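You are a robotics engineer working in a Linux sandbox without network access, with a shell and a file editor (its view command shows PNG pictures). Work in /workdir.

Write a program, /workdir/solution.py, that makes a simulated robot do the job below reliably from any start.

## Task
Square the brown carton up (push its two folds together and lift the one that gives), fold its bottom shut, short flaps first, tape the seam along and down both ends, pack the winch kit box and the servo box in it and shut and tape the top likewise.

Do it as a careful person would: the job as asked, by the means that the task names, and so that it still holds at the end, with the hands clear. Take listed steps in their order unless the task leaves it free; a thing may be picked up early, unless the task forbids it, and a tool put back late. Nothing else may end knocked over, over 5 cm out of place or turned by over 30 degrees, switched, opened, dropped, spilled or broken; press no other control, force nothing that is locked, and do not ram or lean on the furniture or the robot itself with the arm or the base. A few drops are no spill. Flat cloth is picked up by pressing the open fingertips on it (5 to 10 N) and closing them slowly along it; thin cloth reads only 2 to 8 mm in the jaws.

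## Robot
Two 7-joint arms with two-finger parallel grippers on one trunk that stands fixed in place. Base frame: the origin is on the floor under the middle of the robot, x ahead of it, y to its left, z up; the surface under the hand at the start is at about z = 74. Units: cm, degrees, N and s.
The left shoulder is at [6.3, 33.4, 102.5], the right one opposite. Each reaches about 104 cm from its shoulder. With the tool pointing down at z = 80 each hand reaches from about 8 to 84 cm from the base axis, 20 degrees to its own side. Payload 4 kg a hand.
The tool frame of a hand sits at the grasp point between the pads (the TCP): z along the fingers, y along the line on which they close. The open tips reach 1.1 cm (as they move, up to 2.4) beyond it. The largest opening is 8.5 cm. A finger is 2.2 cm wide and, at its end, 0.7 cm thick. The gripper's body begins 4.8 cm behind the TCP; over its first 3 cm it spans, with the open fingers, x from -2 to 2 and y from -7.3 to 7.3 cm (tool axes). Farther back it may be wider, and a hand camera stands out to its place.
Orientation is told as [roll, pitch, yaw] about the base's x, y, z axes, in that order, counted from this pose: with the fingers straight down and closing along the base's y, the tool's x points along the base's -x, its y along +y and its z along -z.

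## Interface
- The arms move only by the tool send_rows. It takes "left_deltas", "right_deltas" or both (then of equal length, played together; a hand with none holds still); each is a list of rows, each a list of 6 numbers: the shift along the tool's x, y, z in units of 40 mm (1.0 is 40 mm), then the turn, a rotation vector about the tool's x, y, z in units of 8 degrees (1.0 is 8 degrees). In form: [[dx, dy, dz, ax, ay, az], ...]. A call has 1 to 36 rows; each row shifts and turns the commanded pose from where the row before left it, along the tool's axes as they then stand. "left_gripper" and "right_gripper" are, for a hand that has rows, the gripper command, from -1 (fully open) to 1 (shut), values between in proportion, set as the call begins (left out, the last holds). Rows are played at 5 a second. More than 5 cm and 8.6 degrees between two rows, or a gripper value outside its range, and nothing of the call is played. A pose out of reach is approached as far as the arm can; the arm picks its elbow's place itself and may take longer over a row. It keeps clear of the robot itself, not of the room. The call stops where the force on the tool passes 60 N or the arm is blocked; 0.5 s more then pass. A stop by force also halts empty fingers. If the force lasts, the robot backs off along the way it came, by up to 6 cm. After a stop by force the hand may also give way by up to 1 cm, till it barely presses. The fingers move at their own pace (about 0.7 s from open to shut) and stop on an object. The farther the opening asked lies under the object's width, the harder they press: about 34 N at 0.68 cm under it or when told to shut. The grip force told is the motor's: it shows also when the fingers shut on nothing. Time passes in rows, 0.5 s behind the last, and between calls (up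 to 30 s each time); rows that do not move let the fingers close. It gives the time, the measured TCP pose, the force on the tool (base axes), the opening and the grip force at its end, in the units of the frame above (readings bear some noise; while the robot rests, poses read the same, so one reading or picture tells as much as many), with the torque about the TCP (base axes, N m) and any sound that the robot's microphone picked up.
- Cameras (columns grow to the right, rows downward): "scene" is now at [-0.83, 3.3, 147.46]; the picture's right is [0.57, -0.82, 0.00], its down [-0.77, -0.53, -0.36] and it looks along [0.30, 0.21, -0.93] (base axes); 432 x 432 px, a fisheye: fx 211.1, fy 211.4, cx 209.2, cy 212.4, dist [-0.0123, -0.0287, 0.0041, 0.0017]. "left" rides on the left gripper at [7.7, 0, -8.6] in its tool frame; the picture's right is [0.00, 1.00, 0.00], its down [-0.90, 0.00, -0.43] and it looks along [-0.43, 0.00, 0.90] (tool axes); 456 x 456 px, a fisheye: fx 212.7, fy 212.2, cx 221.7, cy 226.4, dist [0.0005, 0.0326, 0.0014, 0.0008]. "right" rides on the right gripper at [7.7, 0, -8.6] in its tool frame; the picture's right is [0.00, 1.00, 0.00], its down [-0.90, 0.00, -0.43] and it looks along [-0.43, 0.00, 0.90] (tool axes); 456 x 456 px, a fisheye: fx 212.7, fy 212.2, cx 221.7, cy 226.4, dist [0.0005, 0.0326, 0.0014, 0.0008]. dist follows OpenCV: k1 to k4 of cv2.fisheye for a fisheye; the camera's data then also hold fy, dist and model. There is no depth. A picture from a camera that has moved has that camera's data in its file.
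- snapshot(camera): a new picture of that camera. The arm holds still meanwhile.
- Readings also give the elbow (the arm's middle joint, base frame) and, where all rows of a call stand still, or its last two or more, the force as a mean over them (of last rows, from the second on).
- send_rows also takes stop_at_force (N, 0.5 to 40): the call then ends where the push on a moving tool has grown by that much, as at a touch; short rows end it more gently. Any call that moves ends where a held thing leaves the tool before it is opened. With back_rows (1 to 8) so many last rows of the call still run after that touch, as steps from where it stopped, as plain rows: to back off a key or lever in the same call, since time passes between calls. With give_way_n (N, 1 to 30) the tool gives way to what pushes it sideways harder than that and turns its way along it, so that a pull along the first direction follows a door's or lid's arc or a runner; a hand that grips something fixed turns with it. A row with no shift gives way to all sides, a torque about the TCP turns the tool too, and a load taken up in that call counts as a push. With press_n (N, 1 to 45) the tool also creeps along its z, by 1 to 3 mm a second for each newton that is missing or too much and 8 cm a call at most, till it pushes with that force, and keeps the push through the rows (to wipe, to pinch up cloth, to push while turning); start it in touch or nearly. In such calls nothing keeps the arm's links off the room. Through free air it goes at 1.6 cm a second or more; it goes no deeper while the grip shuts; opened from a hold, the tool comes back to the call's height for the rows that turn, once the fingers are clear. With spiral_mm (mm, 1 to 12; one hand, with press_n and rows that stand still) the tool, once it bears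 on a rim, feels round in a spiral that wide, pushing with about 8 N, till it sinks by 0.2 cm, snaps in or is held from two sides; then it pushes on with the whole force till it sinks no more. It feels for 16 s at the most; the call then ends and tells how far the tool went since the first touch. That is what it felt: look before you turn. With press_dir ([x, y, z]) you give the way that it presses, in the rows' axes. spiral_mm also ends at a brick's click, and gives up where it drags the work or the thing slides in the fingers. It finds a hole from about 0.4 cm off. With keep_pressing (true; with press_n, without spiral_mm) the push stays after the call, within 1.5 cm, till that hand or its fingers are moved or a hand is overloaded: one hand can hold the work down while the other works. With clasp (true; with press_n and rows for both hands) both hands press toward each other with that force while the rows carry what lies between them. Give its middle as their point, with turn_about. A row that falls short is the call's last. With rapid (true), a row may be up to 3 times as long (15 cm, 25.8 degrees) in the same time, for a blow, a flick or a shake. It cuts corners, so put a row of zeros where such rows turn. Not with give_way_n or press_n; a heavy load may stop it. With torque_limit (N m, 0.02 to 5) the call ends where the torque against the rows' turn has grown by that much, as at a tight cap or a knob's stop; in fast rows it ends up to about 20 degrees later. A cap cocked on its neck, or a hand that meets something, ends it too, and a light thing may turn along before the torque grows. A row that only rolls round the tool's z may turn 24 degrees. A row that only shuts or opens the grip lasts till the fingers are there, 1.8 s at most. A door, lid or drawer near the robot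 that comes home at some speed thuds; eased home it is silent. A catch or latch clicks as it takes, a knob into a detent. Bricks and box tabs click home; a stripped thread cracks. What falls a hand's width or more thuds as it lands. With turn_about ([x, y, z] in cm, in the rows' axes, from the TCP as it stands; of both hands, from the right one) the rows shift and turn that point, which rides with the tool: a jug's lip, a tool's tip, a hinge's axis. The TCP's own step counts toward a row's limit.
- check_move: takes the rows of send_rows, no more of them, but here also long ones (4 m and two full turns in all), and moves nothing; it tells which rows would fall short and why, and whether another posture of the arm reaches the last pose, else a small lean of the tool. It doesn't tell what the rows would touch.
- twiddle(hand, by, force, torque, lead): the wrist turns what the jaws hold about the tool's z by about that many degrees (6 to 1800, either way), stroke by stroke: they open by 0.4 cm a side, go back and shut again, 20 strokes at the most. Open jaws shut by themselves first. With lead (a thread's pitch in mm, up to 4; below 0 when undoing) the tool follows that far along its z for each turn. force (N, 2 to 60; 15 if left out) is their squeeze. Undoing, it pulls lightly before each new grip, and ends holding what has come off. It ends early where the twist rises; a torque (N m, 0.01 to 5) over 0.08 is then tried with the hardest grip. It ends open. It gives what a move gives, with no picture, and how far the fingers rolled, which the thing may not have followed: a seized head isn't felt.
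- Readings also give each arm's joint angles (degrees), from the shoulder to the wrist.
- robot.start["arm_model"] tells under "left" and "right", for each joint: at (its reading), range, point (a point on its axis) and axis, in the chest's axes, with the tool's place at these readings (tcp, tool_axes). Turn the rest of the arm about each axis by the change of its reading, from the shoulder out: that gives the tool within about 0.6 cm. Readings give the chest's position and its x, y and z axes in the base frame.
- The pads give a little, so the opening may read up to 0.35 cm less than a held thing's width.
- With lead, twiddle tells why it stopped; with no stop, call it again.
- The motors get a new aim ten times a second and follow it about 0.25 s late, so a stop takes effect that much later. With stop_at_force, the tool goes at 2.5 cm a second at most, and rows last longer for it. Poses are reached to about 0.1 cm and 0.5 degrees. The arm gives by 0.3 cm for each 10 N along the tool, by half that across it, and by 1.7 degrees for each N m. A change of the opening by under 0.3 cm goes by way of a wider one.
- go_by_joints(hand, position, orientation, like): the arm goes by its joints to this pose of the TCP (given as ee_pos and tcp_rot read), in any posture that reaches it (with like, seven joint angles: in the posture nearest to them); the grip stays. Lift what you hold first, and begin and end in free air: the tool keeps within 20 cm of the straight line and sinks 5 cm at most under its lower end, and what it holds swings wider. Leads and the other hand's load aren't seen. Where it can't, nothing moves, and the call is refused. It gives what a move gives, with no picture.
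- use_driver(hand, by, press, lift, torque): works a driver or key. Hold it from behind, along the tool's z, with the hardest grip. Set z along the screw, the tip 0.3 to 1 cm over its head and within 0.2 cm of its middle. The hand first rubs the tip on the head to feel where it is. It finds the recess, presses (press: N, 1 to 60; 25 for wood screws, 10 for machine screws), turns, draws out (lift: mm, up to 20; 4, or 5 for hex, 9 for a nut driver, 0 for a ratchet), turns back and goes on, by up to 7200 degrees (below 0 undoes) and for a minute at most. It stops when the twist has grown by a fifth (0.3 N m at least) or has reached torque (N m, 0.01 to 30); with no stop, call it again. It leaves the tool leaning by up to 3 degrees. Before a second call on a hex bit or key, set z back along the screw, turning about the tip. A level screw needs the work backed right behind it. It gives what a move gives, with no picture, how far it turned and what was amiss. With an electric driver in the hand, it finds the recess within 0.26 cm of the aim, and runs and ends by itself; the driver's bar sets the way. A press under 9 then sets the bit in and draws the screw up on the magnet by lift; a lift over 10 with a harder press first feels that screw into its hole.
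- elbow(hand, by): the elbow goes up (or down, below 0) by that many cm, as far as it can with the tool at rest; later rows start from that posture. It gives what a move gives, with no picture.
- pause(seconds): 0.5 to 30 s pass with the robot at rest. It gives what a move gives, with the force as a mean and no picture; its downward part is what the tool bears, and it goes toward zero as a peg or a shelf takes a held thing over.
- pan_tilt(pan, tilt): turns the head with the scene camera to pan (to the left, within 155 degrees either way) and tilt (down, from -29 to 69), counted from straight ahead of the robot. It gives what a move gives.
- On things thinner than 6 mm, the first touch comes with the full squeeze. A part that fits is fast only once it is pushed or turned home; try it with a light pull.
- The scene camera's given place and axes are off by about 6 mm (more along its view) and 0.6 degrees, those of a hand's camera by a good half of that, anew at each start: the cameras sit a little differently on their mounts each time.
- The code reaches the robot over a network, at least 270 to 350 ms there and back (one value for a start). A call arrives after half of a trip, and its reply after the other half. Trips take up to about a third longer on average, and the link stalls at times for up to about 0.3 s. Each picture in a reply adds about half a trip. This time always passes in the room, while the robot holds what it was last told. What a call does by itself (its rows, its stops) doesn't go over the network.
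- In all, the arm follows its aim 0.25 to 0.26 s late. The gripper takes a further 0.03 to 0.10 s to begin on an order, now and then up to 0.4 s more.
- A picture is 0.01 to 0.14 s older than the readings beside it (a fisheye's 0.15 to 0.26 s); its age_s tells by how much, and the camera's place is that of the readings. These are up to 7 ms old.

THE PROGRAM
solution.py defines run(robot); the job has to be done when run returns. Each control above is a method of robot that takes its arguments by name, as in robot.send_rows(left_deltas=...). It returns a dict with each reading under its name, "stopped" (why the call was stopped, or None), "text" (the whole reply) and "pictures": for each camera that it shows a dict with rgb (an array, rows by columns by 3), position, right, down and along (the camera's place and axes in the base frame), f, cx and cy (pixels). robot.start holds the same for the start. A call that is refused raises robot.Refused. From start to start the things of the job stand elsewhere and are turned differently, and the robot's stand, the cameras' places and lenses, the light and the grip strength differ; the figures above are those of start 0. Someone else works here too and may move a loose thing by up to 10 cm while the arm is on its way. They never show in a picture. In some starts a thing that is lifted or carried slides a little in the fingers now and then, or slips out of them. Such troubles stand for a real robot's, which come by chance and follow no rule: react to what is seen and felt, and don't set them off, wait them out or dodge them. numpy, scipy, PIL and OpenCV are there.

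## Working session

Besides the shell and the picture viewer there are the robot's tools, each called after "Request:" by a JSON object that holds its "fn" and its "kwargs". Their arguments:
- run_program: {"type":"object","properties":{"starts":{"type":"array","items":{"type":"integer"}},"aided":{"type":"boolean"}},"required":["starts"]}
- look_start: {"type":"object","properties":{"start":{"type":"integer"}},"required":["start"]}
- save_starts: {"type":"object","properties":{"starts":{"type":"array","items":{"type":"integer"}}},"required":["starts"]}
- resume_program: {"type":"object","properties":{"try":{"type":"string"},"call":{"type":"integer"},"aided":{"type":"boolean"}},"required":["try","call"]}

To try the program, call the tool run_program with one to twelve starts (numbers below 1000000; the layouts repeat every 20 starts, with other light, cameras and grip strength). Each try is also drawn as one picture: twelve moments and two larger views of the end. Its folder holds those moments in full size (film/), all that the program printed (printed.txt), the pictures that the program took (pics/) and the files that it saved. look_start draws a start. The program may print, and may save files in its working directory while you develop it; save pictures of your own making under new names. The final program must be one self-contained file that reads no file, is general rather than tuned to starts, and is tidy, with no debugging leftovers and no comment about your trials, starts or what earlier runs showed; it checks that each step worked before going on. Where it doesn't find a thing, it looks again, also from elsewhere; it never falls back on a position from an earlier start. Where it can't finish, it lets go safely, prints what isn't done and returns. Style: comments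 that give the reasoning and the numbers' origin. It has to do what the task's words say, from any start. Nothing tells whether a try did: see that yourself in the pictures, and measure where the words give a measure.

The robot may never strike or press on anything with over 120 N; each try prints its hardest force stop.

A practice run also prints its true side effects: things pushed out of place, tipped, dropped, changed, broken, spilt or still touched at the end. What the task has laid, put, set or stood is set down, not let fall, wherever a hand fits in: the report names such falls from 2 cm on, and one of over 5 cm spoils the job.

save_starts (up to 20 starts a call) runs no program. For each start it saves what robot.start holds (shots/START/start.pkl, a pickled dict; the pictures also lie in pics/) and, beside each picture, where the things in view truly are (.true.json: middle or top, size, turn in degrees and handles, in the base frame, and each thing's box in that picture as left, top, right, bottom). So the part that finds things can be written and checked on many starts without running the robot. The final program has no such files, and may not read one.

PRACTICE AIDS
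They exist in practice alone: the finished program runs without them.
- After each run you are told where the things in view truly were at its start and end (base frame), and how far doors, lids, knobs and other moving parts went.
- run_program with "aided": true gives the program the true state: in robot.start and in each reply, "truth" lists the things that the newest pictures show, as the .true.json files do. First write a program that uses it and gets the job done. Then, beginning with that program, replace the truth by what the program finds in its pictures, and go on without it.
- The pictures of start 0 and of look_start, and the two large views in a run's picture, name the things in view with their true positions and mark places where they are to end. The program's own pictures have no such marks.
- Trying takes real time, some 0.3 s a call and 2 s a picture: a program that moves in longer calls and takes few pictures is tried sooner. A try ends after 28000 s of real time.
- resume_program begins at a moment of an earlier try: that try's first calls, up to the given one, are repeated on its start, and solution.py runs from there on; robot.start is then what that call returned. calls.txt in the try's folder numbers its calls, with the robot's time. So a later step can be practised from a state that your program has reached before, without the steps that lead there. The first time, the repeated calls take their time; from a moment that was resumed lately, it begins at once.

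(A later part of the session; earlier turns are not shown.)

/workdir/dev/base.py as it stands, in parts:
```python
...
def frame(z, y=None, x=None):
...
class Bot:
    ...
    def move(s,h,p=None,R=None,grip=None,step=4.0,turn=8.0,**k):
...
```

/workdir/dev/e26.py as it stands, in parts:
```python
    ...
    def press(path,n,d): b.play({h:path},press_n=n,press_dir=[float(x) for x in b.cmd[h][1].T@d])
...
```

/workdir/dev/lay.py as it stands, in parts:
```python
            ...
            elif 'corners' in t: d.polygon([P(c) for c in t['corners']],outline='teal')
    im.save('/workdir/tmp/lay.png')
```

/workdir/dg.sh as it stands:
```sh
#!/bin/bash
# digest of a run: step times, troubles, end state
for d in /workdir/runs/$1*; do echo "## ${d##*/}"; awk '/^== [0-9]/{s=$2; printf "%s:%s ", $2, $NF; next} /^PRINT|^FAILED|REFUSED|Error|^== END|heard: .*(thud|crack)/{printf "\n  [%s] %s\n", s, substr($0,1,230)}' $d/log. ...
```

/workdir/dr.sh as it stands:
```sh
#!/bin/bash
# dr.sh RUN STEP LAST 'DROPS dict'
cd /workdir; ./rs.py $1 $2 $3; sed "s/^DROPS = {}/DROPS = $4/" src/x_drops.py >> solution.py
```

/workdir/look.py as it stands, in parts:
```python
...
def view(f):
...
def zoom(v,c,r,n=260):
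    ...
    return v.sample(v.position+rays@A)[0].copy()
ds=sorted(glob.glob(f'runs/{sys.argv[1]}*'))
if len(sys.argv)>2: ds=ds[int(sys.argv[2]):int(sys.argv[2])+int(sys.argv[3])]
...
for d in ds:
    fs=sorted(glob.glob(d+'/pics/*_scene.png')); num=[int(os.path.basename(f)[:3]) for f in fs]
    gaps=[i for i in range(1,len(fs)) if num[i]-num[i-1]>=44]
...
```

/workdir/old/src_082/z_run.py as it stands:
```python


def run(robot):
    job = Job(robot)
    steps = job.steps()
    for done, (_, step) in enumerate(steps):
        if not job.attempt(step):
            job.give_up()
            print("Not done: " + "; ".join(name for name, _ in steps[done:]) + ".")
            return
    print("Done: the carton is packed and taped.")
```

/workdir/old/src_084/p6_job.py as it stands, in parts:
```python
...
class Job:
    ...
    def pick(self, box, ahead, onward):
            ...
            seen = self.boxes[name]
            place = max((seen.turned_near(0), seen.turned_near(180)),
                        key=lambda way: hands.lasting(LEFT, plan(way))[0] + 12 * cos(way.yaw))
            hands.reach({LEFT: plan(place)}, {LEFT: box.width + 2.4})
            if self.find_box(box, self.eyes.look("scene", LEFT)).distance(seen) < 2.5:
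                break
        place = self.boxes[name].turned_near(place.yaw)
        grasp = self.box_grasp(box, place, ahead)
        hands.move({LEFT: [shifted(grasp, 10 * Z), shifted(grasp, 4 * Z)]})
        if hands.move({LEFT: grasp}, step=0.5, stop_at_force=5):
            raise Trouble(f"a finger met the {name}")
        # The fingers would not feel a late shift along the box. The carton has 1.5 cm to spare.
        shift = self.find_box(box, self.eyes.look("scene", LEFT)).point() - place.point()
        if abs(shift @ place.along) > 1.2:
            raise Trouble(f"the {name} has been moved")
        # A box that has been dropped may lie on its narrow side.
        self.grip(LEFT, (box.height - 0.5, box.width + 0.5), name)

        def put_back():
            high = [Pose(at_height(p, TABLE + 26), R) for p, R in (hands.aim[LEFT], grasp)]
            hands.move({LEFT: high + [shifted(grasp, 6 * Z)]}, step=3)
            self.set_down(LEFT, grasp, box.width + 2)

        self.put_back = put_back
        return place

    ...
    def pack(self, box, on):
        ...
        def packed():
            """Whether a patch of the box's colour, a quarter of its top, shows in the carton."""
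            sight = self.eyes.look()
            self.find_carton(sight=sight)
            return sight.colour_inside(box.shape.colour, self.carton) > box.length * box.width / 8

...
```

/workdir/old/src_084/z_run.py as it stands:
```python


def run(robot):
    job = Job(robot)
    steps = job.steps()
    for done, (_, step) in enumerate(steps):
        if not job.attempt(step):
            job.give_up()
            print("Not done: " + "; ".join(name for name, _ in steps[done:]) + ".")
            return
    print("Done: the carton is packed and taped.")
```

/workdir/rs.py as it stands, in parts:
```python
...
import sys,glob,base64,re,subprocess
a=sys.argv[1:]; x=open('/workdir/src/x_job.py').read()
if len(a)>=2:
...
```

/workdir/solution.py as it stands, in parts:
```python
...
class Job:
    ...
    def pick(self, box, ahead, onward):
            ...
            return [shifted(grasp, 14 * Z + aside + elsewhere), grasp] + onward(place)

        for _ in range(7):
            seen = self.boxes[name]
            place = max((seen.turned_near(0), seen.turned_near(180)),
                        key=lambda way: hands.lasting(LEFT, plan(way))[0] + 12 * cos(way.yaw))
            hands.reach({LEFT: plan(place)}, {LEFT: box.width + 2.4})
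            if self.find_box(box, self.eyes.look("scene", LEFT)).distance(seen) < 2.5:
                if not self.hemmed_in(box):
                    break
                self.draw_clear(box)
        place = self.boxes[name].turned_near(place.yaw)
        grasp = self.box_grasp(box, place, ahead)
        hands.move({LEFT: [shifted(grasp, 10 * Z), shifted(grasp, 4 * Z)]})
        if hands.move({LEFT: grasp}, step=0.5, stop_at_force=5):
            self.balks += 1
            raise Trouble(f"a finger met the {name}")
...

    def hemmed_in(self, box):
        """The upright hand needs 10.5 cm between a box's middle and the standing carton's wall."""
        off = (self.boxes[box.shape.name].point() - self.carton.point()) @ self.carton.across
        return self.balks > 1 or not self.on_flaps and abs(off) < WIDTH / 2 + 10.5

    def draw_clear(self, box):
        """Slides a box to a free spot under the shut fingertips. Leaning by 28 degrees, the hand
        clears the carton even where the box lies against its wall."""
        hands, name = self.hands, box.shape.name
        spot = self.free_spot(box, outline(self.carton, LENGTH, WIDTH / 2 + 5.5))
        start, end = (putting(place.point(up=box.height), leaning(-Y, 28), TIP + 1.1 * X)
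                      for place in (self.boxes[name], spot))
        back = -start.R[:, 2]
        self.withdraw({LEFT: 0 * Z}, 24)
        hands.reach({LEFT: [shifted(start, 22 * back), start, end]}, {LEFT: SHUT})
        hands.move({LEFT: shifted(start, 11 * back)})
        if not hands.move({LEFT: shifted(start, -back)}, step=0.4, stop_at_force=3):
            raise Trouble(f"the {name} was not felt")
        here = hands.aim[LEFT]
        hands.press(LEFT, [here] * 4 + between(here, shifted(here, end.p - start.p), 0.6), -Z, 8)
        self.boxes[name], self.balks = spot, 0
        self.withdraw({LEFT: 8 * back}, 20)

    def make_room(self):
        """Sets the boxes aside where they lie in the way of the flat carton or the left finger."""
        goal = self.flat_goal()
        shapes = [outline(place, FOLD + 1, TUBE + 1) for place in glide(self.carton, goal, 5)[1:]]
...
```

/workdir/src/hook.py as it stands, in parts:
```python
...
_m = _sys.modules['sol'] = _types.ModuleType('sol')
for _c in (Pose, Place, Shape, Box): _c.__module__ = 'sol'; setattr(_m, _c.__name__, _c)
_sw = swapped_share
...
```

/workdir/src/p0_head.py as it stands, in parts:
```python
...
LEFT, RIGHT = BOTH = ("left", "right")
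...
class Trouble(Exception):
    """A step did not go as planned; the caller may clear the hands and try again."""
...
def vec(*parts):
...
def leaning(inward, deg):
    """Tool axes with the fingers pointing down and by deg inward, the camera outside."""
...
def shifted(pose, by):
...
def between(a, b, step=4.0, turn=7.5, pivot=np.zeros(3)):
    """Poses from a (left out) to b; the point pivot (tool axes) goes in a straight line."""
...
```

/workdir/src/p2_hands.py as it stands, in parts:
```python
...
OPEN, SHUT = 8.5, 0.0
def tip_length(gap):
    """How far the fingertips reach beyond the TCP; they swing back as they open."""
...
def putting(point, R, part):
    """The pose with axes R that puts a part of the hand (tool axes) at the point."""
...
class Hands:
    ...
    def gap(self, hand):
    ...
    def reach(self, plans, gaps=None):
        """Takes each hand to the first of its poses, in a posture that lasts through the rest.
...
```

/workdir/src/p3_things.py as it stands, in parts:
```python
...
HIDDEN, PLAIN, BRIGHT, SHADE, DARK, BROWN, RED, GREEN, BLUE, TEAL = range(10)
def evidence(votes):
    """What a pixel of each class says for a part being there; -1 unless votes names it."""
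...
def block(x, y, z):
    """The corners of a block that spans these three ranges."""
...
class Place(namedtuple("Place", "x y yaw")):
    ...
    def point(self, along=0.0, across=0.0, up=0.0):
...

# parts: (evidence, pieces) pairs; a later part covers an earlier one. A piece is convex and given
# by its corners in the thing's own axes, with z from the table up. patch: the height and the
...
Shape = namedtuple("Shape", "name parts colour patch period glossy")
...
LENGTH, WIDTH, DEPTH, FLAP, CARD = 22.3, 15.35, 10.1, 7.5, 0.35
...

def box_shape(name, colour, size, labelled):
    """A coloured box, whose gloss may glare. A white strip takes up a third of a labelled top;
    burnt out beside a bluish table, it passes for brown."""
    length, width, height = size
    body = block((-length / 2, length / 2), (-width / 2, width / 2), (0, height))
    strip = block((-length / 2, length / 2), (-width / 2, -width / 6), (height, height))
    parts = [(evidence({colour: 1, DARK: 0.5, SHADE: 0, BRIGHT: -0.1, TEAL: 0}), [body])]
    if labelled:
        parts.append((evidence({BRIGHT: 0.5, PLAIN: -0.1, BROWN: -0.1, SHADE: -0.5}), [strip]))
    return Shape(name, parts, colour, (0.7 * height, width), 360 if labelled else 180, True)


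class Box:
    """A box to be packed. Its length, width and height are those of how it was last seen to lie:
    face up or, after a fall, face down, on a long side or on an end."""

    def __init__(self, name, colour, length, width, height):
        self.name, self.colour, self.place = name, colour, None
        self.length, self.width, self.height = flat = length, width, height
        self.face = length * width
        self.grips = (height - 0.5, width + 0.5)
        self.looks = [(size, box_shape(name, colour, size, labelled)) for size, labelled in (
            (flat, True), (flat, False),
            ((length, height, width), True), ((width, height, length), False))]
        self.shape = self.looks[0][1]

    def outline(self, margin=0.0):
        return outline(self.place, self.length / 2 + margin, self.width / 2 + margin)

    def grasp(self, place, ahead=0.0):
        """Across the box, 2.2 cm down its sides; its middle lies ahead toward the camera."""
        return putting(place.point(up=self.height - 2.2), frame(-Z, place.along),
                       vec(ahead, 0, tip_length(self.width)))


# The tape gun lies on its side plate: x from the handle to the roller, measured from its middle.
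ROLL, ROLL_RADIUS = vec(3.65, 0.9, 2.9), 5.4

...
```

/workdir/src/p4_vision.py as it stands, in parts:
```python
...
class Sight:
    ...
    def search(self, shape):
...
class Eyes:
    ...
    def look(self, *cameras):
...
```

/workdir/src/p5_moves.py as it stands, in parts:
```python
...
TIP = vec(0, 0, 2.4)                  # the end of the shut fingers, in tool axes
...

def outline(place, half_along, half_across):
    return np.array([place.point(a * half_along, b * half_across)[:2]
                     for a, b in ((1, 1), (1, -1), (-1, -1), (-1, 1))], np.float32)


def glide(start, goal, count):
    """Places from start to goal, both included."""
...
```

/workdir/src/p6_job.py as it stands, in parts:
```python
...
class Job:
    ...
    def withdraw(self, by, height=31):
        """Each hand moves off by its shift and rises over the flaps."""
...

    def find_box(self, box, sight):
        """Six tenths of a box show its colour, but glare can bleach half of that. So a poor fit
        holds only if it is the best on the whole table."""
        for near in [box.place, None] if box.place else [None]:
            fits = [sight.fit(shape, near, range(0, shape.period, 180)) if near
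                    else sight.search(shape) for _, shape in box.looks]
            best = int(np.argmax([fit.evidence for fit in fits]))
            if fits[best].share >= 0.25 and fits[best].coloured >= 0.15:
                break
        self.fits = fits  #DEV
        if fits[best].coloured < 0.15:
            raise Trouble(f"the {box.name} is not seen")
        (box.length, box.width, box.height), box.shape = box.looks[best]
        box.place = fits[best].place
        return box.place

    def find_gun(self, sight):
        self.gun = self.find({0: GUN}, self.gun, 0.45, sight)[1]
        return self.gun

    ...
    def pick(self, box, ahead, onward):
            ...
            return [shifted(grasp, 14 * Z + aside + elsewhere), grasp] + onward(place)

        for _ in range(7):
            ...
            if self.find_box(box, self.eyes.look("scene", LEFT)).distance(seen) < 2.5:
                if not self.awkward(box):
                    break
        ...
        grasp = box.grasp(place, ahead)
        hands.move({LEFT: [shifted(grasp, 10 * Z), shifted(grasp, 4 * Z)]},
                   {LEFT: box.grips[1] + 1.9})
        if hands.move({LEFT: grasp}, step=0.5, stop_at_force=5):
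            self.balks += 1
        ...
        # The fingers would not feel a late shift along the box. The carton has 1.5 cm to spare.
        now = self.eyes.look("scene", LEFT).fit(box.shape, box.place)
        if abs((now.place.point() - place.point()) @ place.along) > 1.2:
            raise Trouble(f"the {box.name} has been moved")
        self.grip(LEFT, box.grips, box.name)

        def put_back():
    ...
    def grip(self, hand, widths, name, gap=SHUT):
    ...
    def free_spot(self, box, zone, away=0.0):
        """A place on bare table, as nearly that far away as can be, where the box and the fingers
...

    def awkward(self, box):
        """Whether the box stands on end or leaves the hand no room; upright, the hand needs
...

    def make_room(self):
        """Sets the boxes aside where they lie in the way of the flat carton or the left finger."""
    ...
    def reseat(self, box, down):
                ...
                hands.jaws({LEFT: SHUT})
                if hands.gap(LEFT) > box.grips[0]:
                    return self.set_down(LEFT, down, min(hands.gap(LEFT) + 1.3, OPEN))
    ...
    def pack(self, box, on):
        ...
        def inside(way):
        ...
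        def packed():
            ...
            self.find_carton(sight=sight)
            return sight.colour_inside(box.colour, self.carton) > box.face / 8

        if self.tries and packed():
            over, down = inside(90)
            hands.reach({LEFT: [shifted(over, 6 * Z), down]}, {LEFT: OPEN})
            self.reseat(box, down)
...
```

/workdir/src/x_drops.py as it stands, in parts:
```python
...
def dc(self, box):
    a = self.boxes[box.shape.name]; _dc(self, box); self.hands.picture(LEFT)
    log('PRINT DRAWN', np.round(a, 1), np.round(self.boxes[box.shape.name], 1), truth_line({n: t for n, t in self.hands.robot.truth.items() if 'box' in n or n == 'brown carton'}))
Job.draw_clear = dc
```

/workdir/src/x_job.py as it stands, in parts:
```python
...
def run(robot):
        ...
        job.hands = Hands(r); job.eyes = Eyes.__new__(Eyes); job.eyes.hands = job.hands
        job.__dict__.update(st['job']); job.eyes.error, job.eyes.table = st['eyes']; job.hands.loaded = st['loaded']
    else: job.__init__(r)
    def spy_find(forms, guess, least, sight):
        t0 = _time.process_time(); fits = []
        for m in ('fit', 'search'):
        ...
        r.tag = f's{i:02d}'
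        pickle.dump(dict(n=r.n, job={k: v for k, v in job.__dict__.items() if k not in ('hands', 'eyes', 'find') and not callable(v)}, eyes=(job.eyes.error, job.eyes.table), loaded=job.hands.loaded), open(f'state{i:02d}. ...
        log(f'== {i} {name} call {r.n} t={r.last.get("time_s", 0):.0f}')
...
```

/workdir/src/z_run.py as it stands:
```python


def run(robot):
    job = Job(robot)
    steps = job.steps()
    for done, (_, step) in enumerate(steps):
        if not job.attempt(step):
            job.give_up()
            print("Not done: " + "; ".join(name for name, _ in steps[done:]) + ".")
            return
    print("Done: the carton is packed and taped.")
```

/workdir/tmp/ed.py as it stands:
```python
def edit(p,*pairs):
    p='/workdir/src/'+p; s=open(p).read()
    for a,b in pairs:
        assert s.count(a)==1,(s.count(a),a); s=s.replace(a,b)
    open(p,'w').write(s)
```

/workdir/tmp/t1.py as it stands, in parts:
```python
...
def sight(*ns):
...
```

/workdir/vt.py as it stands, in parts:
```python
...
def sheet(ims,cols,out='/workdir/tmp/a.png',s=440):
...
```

```bash
cd /workdir && cat >> tmp/ed.py <<'EOF'
def swap(p,a,b,new):
    p='/workdir/src/'+p; s=open(p).read(); i=s.index(a); j=s.index(b,i); open(p,'w').write(s[:i]+new+s[j:])
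EOF
cat > tmp/e.py <<'EOF'
import sys,re; sys.path.insert(0,'/workdir/tmp')
from ed import edit,swap
swap('p3_things.py','def box_shape','# The tape gun lies','''class Box:
    """A box to be packed, and where it was last seen on the table."""

    def __init__(self, name, colour, length, width, height):
        self.name, self.colour, self.place = name, colour, None
        self.length, self.width, self.height = length, width, height
        # Its gloss may glare. A white strip takes up a third of its face; burnt out beside a
        # bluish table, that passes for brown. Its underside is plain.
        body = (evidence({colour: 1, DARK: 0.5, SHADE: 0, BRIGHT: -0.1, TEAL: 0}),
                [block((-length / 2, length / 2), (-width / 2, width / 2), (0, height))])
        strip = (evidence({BRIGHT: 0.5, PLAIN: -0.1, BROWN: -0.1, SHADE: -0.5}),
                 [block((-length / 2, length / 2), (-width / 2, -width / 6), (height, height))])
        self.face_up = Shape(name, [body, strip], colour, (0.7 * height, width), 360, True)
        self.face_down = self.face_up._replace(parts=[body], period=180)

    def outline(self, margin=0.0):
        return outline(self.place, self.length / 2 + margin, self.width / 2 + margin)

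    def grasp(self, place, ahead=0.0):
        """Across the box, 2.2 cm down its sides; its middle lies ahead toward the camera."""
        return putting(place.point(up=self.height - 2.2), frame(-Z, place.along),
                       vec(ahead, 0, tip_length(self.width)))


''')
o='''def outline(place, half_along, half_across):
    return np.array([place.point(a * half_along, b * half_across)[:2]
                     for a, b in ((1, 1), (1, -1), (-1, -1), (-1, 1))], np.float32)


'''
edit('p5_moves.py',(o,''))
edit('p3_things.py',("# parts: (evidence, pieces) pairs",o+"# parts: (evidence, pieces) pairs"))
swap('p6_job.py','    def find_box','    def find_gun','''    def find_box(self, box, sight):
        """Six tenths of a box show its colour, but glare can bleach half of that. So a poor fit
        holds only if it is the best on the whole table."""
        fit = sight.fit(box.face_up, box.place, (0, 180)) if box.place else None
        if not fit or fit.share < 0.25 or fit.coloured < 0.15:
            fit = sight.search(box.face_up)
        if fit.coloured < 0.15:
            raise Trouble(f"the {box.name} is not seen")
        # A fall may turn it face down. The plain look then agrees by 0.8, some 0.2 more.
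        plain = sight.fit(box.face_down, fit.place)
        box.place = (plain if plain.share > max(fit.share + 0.08, 0.55) else fit).place
        return box.place

''')
edit('p6_job.py',
("""        hands.move({LEFT: [shifted(grasp, 10 * Z), shifted(grasp, 4 * Z)]},
                   {LEFT: box.grips[1] + 1.9})
""","""        hands.move({LEFT: [shifted(grasp, 10 * Z), shifted(grasp, 4 * Z)]})
"""),
("""        now = self.eyes.look("scene", LEFT).fit(box.shape, box.place)
        if abs((now.place.point() - place.point()) @ place.along) > 1.2:
""","""        shift = self.find_box(box, self.eyes.look("scene", LEFT)).point() - place.point()
        if abs(shift @ place.along) > 1.2:
"""),
("""        self.grip(LEFT, box.grips, box.name)
""","""        # A box that has been dropped may lie on its narrow side.
        self.grip(LEFT, (box.height - 0.5, box.width + 0.5), box.name)
"""),
("if not self.awkward(box):","if not self.hemmed_in(box):"),
("hands.gap(LEFT) > box.grips[0]","hands.gap(LEFT) > box.height - 0.5"),
("box.face / 8","box.length * box.width / 8"))
swap('p6_job.py','    def awkward','    def make_room','''    def hemmed_in(self, box):
        """Upright, the hand needs 10.5 cm from a box's middle to the standing carton's wall."""
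        off = abs((box.place.point() - self.carton.point()) @ self.carton.across) - WIDTH / 2
        return self.balks > 1 or not self.on_flaps and off < 10.5

    def draw_clear(self, box):
        """Slides a box to a free spot under the shut fingertips. Leaning by 28 degrees, the hand
        clears the carton even where the box lies against its wall."""
        hands = self.hands
        spot = self.free_spot(box, outline(self.carton, LENGTH, WIDTH / 2 + 5.5), 6)
        start, end = (putting(place.point(up=box.height), leaning(-Y, 28), TIP + 1.1 * X)
                      for place in (box.place, spot))
        # The last 2 cm go straight down, for a box on its narrow side is up to 1.4 cm higher.
        above, back = shifted(start, 2 * Z), -start.R[:, 2]
        self.withdraw({LEFT: 0 * Z}, 24)
        hands.reach({LEFT: [shifted(above, 20 * back), start, end]}, {LEFT: SHUT})
        hands.move({LEFT: shifted(above, 10 * back)})
        if hands.move({LEFT: [above, shifted(start, -Z)]}, step=0.4, stop_at_force=4):
            here = hands.aim[LEFT]
            path = between(here, shifted(here, end.p - start.p), 0.6)
            hands.press(LEFT, [here] * 4 + path, -Z, 8)
            box.place = spot
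        self.balks = 0
        self.withdraw({LEFT: 8 * back}, 20)

''')
edit('hook.py',("(Pose, Place, Shape, Box)","(Pose, Place, Shape)"))
edit('x_job.py',("job.hands.loaded = st['loaded']\n","""job.hands.loaded = st['loaded']
        was = job.boxes; job.balks = 0; job.boxes = (Box("winch kit box", GREEN, 12.0, 5.5, 4.4), Box("servo box", BLUE, 7.5, 5.0, 3.6))
        for b in job.boxes: b.place = was.get(b.name)
"""),("job={k: v for k, v in","job={k: {b.name: b.place for b in v} if k == 'boxes' else v for k, v in"))
edit('x_drops.py',("a = self.boxes[box.shape.name];","a = box.place;"),("np.round(self.boxes[box.shape.name], 1)","np.round(box.place, 1)"))
EOF
python3 tmp/e.py; grep -n "DROP\|^== " runs/085_start234/log.txt | cut -c1-80; grep -B4 "PRINT DROP" runs/085_start234/log.txt | cut -c1-150; sed -n '226,238p' runs/085_start234/calls.txt; ./dr.sh 085_start234 9 12 "{'s09':[-12],'s10':[-3,-11]}"
```

```text
1:== 0 find the things call 0 t=0
10:== 1 square the carton up call 7 t=28
58:== 2 stand the carton up call 61 t=142
75:== 3 fold the bottom's short flaps call 79 t=186
89:== 4 turn the seam toward the robot call 94 t=218
102:== 5 fold the bottom's long flaps call 108 t=244
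113:== 6 tape the bottom call 120 t=263
176:== 7 turn the carton over call 184 t=420
192:== 8 spread the flaps call 201 t=459
202:== 9 pack the winch kit box call 212 t=477
218:PRINT DROP 3 | bro [44.5, -21.4, 79.2] y-180 t90 | win [53.1, 6.8, 76.2] y16
  #226 505s send1  L[44.2,2.8,100.0] F[0.0,0.7,0.3] g6.44 q[10,35,-50,79,26,78,15] !! heard: thud
  #227 506s send1  L[44.2,2.8,100.0] F[0.4,0.5,-0.4] g7.04 q[10,35,-50,79,26,78,15] 
  #229 look backB=90 backT=-7 backW=91 frontB=90 frontT=-8 leftB=90 leftW=89 rightB=90 rightW=89 | bro [44.5, -21.4, 79.2] y-180 t90 
  #230 509s send1  L[44.2,2.8,100.0] F[-0.1,0.0,0.3] g0.0 q[10,35,-50,79,26,78,15] 
PRINT DROP 3 | bro [44.5, -21.4, 79.2] y-180 t90 | win [53.1, 6.8, 76.2] y163 t180 | ser [58.0, 12.9, 75.8] y-34 t0 
226 505.0 s send_rows
227 506.0 s send_rows
228 506.4 s snapshot
229 507.0 s snapshot
230 508.8 s send_rows
231 510.3 s send_rows
232 511.8 s send_rows
233 513.5 s pan_tilt
234 519.7 s send_rows
235 520.0 s snapshot
236 520.5 s snapshot
237 521.1 s snapshot
238 521.8 s snapshot
UNUSED give_up
checked
/workdir/runs/085_start234 ['== 9 pack the winch kit box call 212 t=477\n']
```

```bash
cd /workdir && ./dr.sh 085_start234 9 10 "{'s09':[-12],'s10':[-3,-11]}"
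```

```text
UNUSED give_up
checked
/workdir/runs/085_start234 ['== 9 pack the winch kit box call 212 t=477\n']
```

Request:
{"fn": "resume_program", "kwargs": {"try": "085_start234", "call": 230, "aided": true}}

```text
start 234: the program ran to its end; ended at 761 s after 132 calls; force stops 0; side effects: winch box was dropped, not set down; servo box was dropped, not set down; winch kit box was let fall 21 cm into its place; servo box was let fall 18 cm into its place; picture: runs/086_start234/film.png
truly, at the start (base frame, cm): winch kit box middle [36.8, 18.1, 76.2], turned 114.0 degrees; brown carton inside top [39.4, -7.2, 81.8], turned -89.0 degrees; servo box middle [49.4, 14.5, 75.8], turned -34.0 degrees; brown carton back wall middle [44.1, -22.1, 75.1], turned to 178.0 degrees (shut 90.0, open 0.0); brown carton back top flap middle [53.0, -22.0, 75.1], turned to 0.0 degrees (shut 90.0, open 0.0); brown carton back bottom flap middle [35.3, -22.3, 75.1], turned to 0.0 degrees (shut 90.0, open 0.0); carton leaflet middle [70.9, -12.9, 87.3], turned -84.0 degrees; red tape gun middle [46.9, -45.5, 76.9], turned 10.0 degrees; brown carton front top flap middle [52.8, -7.0, 74.2], turned to 0.0 degrees (shut 90.0, open 0.0); brown carton left top flap middle [52.3, -3.5, 74.8], turned to 0.0 degrees (shut 90.0, open 0.0); brown carton left wall middle [43.9, -3.6, 74.8], turned to 2.0 degrees (shut 90.0, open 0.0); brown carton front bottom flap middle [35.0, -7.3, 74.2], turned to 0.0 degrees (shut 90.0, open 0.0); brown carton left bottom flap middle [35.4, -3.8, 74.8], turned to 0.0 degrees (shut 90.0, open 0.0)
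truly, at the end (base frame, cm): brown carton middle [44.5, -21.1, 79.2], turned -180.0 degrees; winch kit box middle [44.7, -12.5, 76.6], turned 90.0 degrees; brown carton inside top [44.5, -13.4, 74.8], turned -180.0 degrees; servo box middle [45.2, -11.4, 80.5], turned 74.0 degrees; brown carton back top flap middle [44.3, -5.2, 88.1], turned to -7.6 degrees (shut 90.0, open 0.0); brown carton front top flap middle [44.5, -21.6, 88.1], turned to -8.0 degrees (shut 90.0, open 0.0); brown carton left top flap middle [55.6, -13.4, 87.7], turned to 0.0 degrees (shut 90.0, open 0.0); red tape gun middle [46.9, -45.6, 76.9], turned 10.0 degrees; brown carton back wall middle [44.3, -5.7, 79.2], turned to 90.7 degrees (shut 90.0, open 0.0); brown carton right top flap middle [33.2, -13.4, 87.7], turned to -0.0 degrees (shut 90.0, open 0.0); brown carton left wall middle [55.6, -13.4, 79.2], turned to 89.3 degrees (shut 90.0, open 0.0); brown carton front bottom flap middle [44.5, -17.3, 74.2], turned to 90.0 degrees (shut 90.0, open 0.0); carton leaflet middle [71.4, -13.0, 87.3], turned -85.0 degrees; brown carton right wall middle [33.2, -13.4, 79.2], turned to 89.3 degrees (shut 90.0, open 0.0); brown carton left bottom flap middle [51.8, -13.4, 74.5], turned to 89.7 degrees (shut 90.0, open 0.0); teal club t-shirt middle [75.1, 28.2, 77.8]
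truly, parts that move: brown carton back wall turns from 90 (shut) to 0 (open) degrees: 178 at the start, 45.2 to 178 on the way, 90.7 at the end; brown carton back top flap turns from 90 (shut) to 0 (open) degrees: 0 at the start, -8.4 to 0.8 on the way, -7.6 at the end; brown carton back bottom flap turns from 90 (shut) to 0 (open) degrees: 0 at the start, 0 to 90.4 on the way, 90 at the end; brown carton front top flap turns from 90 (shut) to 0 (open) degrees: 0 at the start, -8.1 to 2.4 on the way, -8 at the end; brown carton left top flap turns from 90 (shut) to 0 (open) degrees: 0 at the start, 0 to 0 on the way, 0 at the end; brown carton left wall turns from 90 (shut) to 0 (open) degrees: 2 at the start, 2 to 134.8 on the way, 89.3 at the end; brown carton front bottom flap turns from 90 (shut) to 0 (open) degrees: 0 at the start, -0.2 to 90.4 on the way, 90 at the end; brown carton left bottom flap turns from 90 (shut) to 0 (open) degrees: 0 at the start, 0 to 166.7 on the way, 89.7 at the end
```

```bash
cd /workdir; ./dg.sh 086 | grep -v "heard: thud"; grep "== END" runs/086*/log.txt | cut -d'|' -f4-
```

```text
## 086_start234
9:509 
  [9] PRINT DROP -12 | bro [44.5, -21.4, 79.2] y-180 t90 | win [44.5, -12.8, 76.5] y91 t180 | ser [58.0, 12.9, 75.8] y-34 t0 
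  [9] PRINT Trouble: dropped on purpose.
10:596 
  [10] PRINT DROP -3 | bro [44.5, -21.1, 79.2] y180 t90 | win [44.7, -12.5, 76.6] y90 t180 | ser [46.7, 0.5, 75.8] y59 t180 
  [10] PRINT Trouble: dropped on purpose.
  [10] PRINT DRAWN [46.9  0.5 58.9] [39.   7.  58.9] | bro [44.5, -21.1, 79.2] y180 t90 | win [44.7, -12.5, 76.6] y90 t180 | ser [46.7, 0.5, 75.8] y59 t180 
  [10] PRINT DROP -11 | bro [44.5, -21.1, 79.2] y-180 t90 | win [44.7, -12.5, 76.6] y90 t180 | ser [46.0, -11.6, 80.5] y79 t180 
  [10] PRINT Trouble: dropped on purpose.
  [10] == END 759 backB=90 backT=-8 backW=91 frontB=90 frontT=-8 leftB=90 leftW=89 rightB=90 rightW=89 | bro [44.5, -21.1, 79.2] y-180 t90 | red [46.9, -45.6, 76.9] y10 t0 | win [44.7, -12.5, 76.6] y90 t180 | ser [45.2, -11.4, 80.5] y7
 win [44.7, -12.5, 76.6] y90 t180 | ser [45.2, -11.4, 80.5] y74 t180 
```

```bash
cd /workdir; grep -A24 "DROP -1[12]" runs/086*/log.txt | grep -v "look\|SEE" | sed 's/ q\[[^]]*\]//g' | cut -c1-190; cat runs/086*/calls.txt | head -3;  cat runs/086*/calls.txt | tail -3
```

```text
PRINT DROP -12 | bro [44.5, -21.4, 79.2] y-180 t90 | win [44.5, -12.8, 76.5] y91 t180 | ser [58.0, 12.9, 75.8] y-34 t0 
PRINT Trouble: dropped on purpose.
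  #234 545s send3  L[44.7,-11.8,105.0] F[-0.3,0.4,0.4] g0.0 
  #235 546s send3  R[44.1,-40.5,111.1] F[-0.5,0.6,0.3] g0.02 
  #236 548s pan_  
  #237 554s go_b0  L[37.0,10.0,108.0] F[0.7,0.4,0.2] g0.0 
  #238 556s send3  L[36.9,10.0,108.0] F[-0.1,-0.9,0.6] g0.0 R[36.8,-37.8,107.9] F[-0.5,-0.4,-0.6] g0.02 
  #245 562s send7  L[45.0,-14.7,105.7] F[0.7,-0.3,-1.3] g8.51 
  #246 570s send36 stop_at_force=5 L[44.5,-15.3,88.3] F[0.2,-0.1,-1.1] g8.51 
  #247 575s send19 stop_at_force=5 L[44.6,-15.2,78.4] F[0.9,-0.2,0.1] g8.51 
  #248 577s send1  L[44.7,-15.2,78.5] F[-0.3,-1.6,0.5] g5.53 
  #249 580s send10 stop_at_force=5 L[44.8,-15.0,83.6] F[-0.5,-0.4,-1.6] g5.53 
  #250 584s send15 stop_at_force=8 L[44.8,-15.0,79.2] F[0.5,0.0,-2.6] g5.53 
  #251 586s send14 stop_at_force=3 L[44.8,-14.9,78.5] F[-0.4,-0.9,-2.6] g5.53 !! stopped in row 9 (left hand): the force on the tool changed by as much as was asked; the commanded pose now l
  #252 588s send1  L[44.8,-14.8,78.6] F[-0.4,-1.7,0.0] g6.83 
  #253 592s send15  L[44.7,-15.1,99.9] F[-0.2,0.0,-0.1] g6.83 
  #254 593s send3  L[44.7,-15.1,104.8] F[-1.1,0.5,-1.2] g6.83 
  #255 596s send7  L[37.0,9.9,108.4] F[0.6,-0.2,-0.2] g6.83 R[37.0,-38.0,108.0] F[0.2,-0.8,0.1] g0.02 
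== 10 pack the servo box call 258 t=596
--
PRINT DROP -11 | bro [44.5, -21.1, 79.2] y-180 t90 | win [44.7, -12.5, 76.6] y90 t180 | ser [46.0, -11.6, 80.5] y79 t180 
PRINT Trouble: dropped on purpose.
  #320 712s send3  L[44.5,-10.4,104.9] F[1.3,0.1,0.0] g0.0 
  #321 713s send3  R[36.8,-40.6,111.1] F[-0.7,-0.4,0.0] g0.02 
  #322 715s pan_  
  #323 719s go_b0  L[50.0,10.0,108.0] F[0.6,-0.3,-0.8] g0.0 
  #324 721s send4  L[50.0,10.0,108.0] F[-0.4,-0.2,-0.5] g0.0 R[50.0,-38.0,107.8] F[-0.2,-0.6,0.1] g0.02 
  #331 727s send7  L[44.2,-15.0,106.0] F[-0.2,0.0,0.6] g8.54 
  #332 735s send36 stop_at_force=5 L[44.7,-14.9,87.9] F[-0.1,-1.0,0.2] g8.54 
  #333 738s send12 stop_at_force=5 L[44.3,-14.8,82.1] F[0.2,-0.2,-0.1] g8.54 
  #334 740s send1  L[44.3,-14.8,82.3] F[-0.9,0.0,2.0] g5.31 
  #335 744s send10 stop_at_force=5 L[44.4,-15.0,87.2] F[0.1,-0.6,-0.4] g5.31 
  #336 747s send14 stop_at_force=8 L[44.4,-14.9,82.9] F[0.6,0.1,-0.7] g5.31 
  #337 750s send13 stop_at_force=3 L[44.4,-14.8,82.3] F[-0.5,0.2,-0.2] g5.31 !! stopped in row 8 (left hand): the force on the tool changed by as much as was asked; the commanded pose now li
  #338 751s send1  L[44.4,-14.8,82.3] F[0.0,-0.2,-0.3] g6.67 
  #339 754s send12  L[44.5,-14.8,100.1] F[0.1,0.0,-0.1] g6.67 
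  #340 756s send3  L[44.6,-15.0,105.0] F[1.2,-0.8,-1.2] g6.67 
  #341 759s send7  L[49.9,10.0,107.9] F[0.5,0.7,0.1] g6.67 R[50.0,-38.0,108.0] F[-0.4,-0.2,-0.8] g0.02 
== END t=759 backB=90 backT=-8 backW=91 frontB=90 frontT=-8 leftB=90 leftW=89 rightB=90 rightW=89 | bro [44.5, -21.1, 79.2] y-180 t90 | red [46.9, -45.6, 76.9] y10 t0 | win [44.7, -12.5, 76.
1 1.8 s pan_tilt
2 14.7 s go_by_joints
3 27.1 s go_by_joints
360 759.1 s snapshot
361 759.7 s snapshot
362 760.3 s snapshot
```

```bash
cd /workdir && python3 - <<'EOF'
import sys; sys.path.insert(0,'/workdir/tmp')
from ed import edit
edit('p6_job.py',("""            over, down = inside(90)
""","""            # It came in from the left, and the fingers are there with the camera to the right.
            over, down = inside(-90)
"""))
EOF
cat > tmp/seq2.py <<'EOF'
import sys,json,os; sys.path.insert(0,'/workdir')
exec(open('look.py').read().split("ds=sorted")[0])
ims=[]
def add(d,f,c,r):
    z=zoom(view(f),c,r); cv2.putText(z,d[-4:]+' '+os.path.basename(f)[:5],(5,20),0,.6,(255,0,255),2); ims.append(z)
d='runs/084_start1010'
fs=sorted(glob.glob(d+'/pics/*_scene.png')); num=[int(os.path.basename(f)[:3]) for f in fs]
for i in [i for i in range(1,len(fs)) if num[i]-num[i-1]>=40]:
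    for k,cam in enumerate(('scene','left','right')): add(d,d+f'/pics/{num[i]+k:03d}_{cam}.png',vec(40,-14,85),19)
for d,rng in (('runs/084_start1009',range(6,14)),('runs/084_start1031',range(4,12))):
    fs=sorted(glob.glob(d+'/pics/*_scene.png'))
    for i in list(rng)[1:7]: add(d,fs[i],vec(44,-14,88),22)
sheet(ims,6,s=220)
EOF
python3 tmp/seq2.py
```

```text
(no output)
```

View /workdir/tmp/a.png

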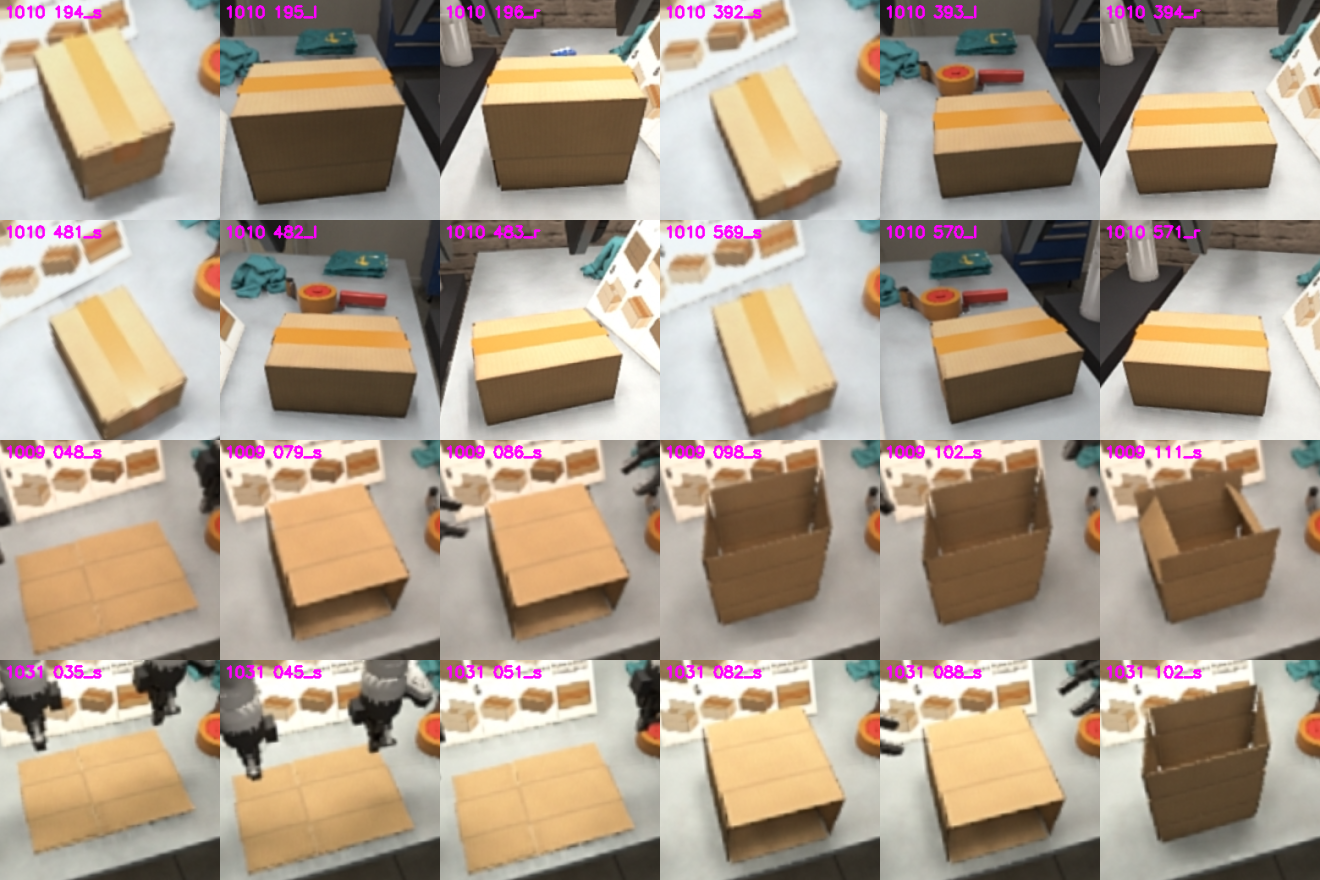

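```bash
cd /workdir && cat fin.sh && ./fin.sh && cp solution.py old/solution_087.py && wc solution.py && grep -n -i -E "DEV|trial|start [0-9]|debug|truth|open\(|imwrite|pickle" solution.py | head -20
```

```text
#!/bin/bash
cd /workdir; cat src/p[0-9]*.py src/z_run.py | grep -v '#DEV' > solution.py && python3 chk.py; wc -l solution.py
checked
2014 solution.py
 2014 11942 96091 solution.py
```

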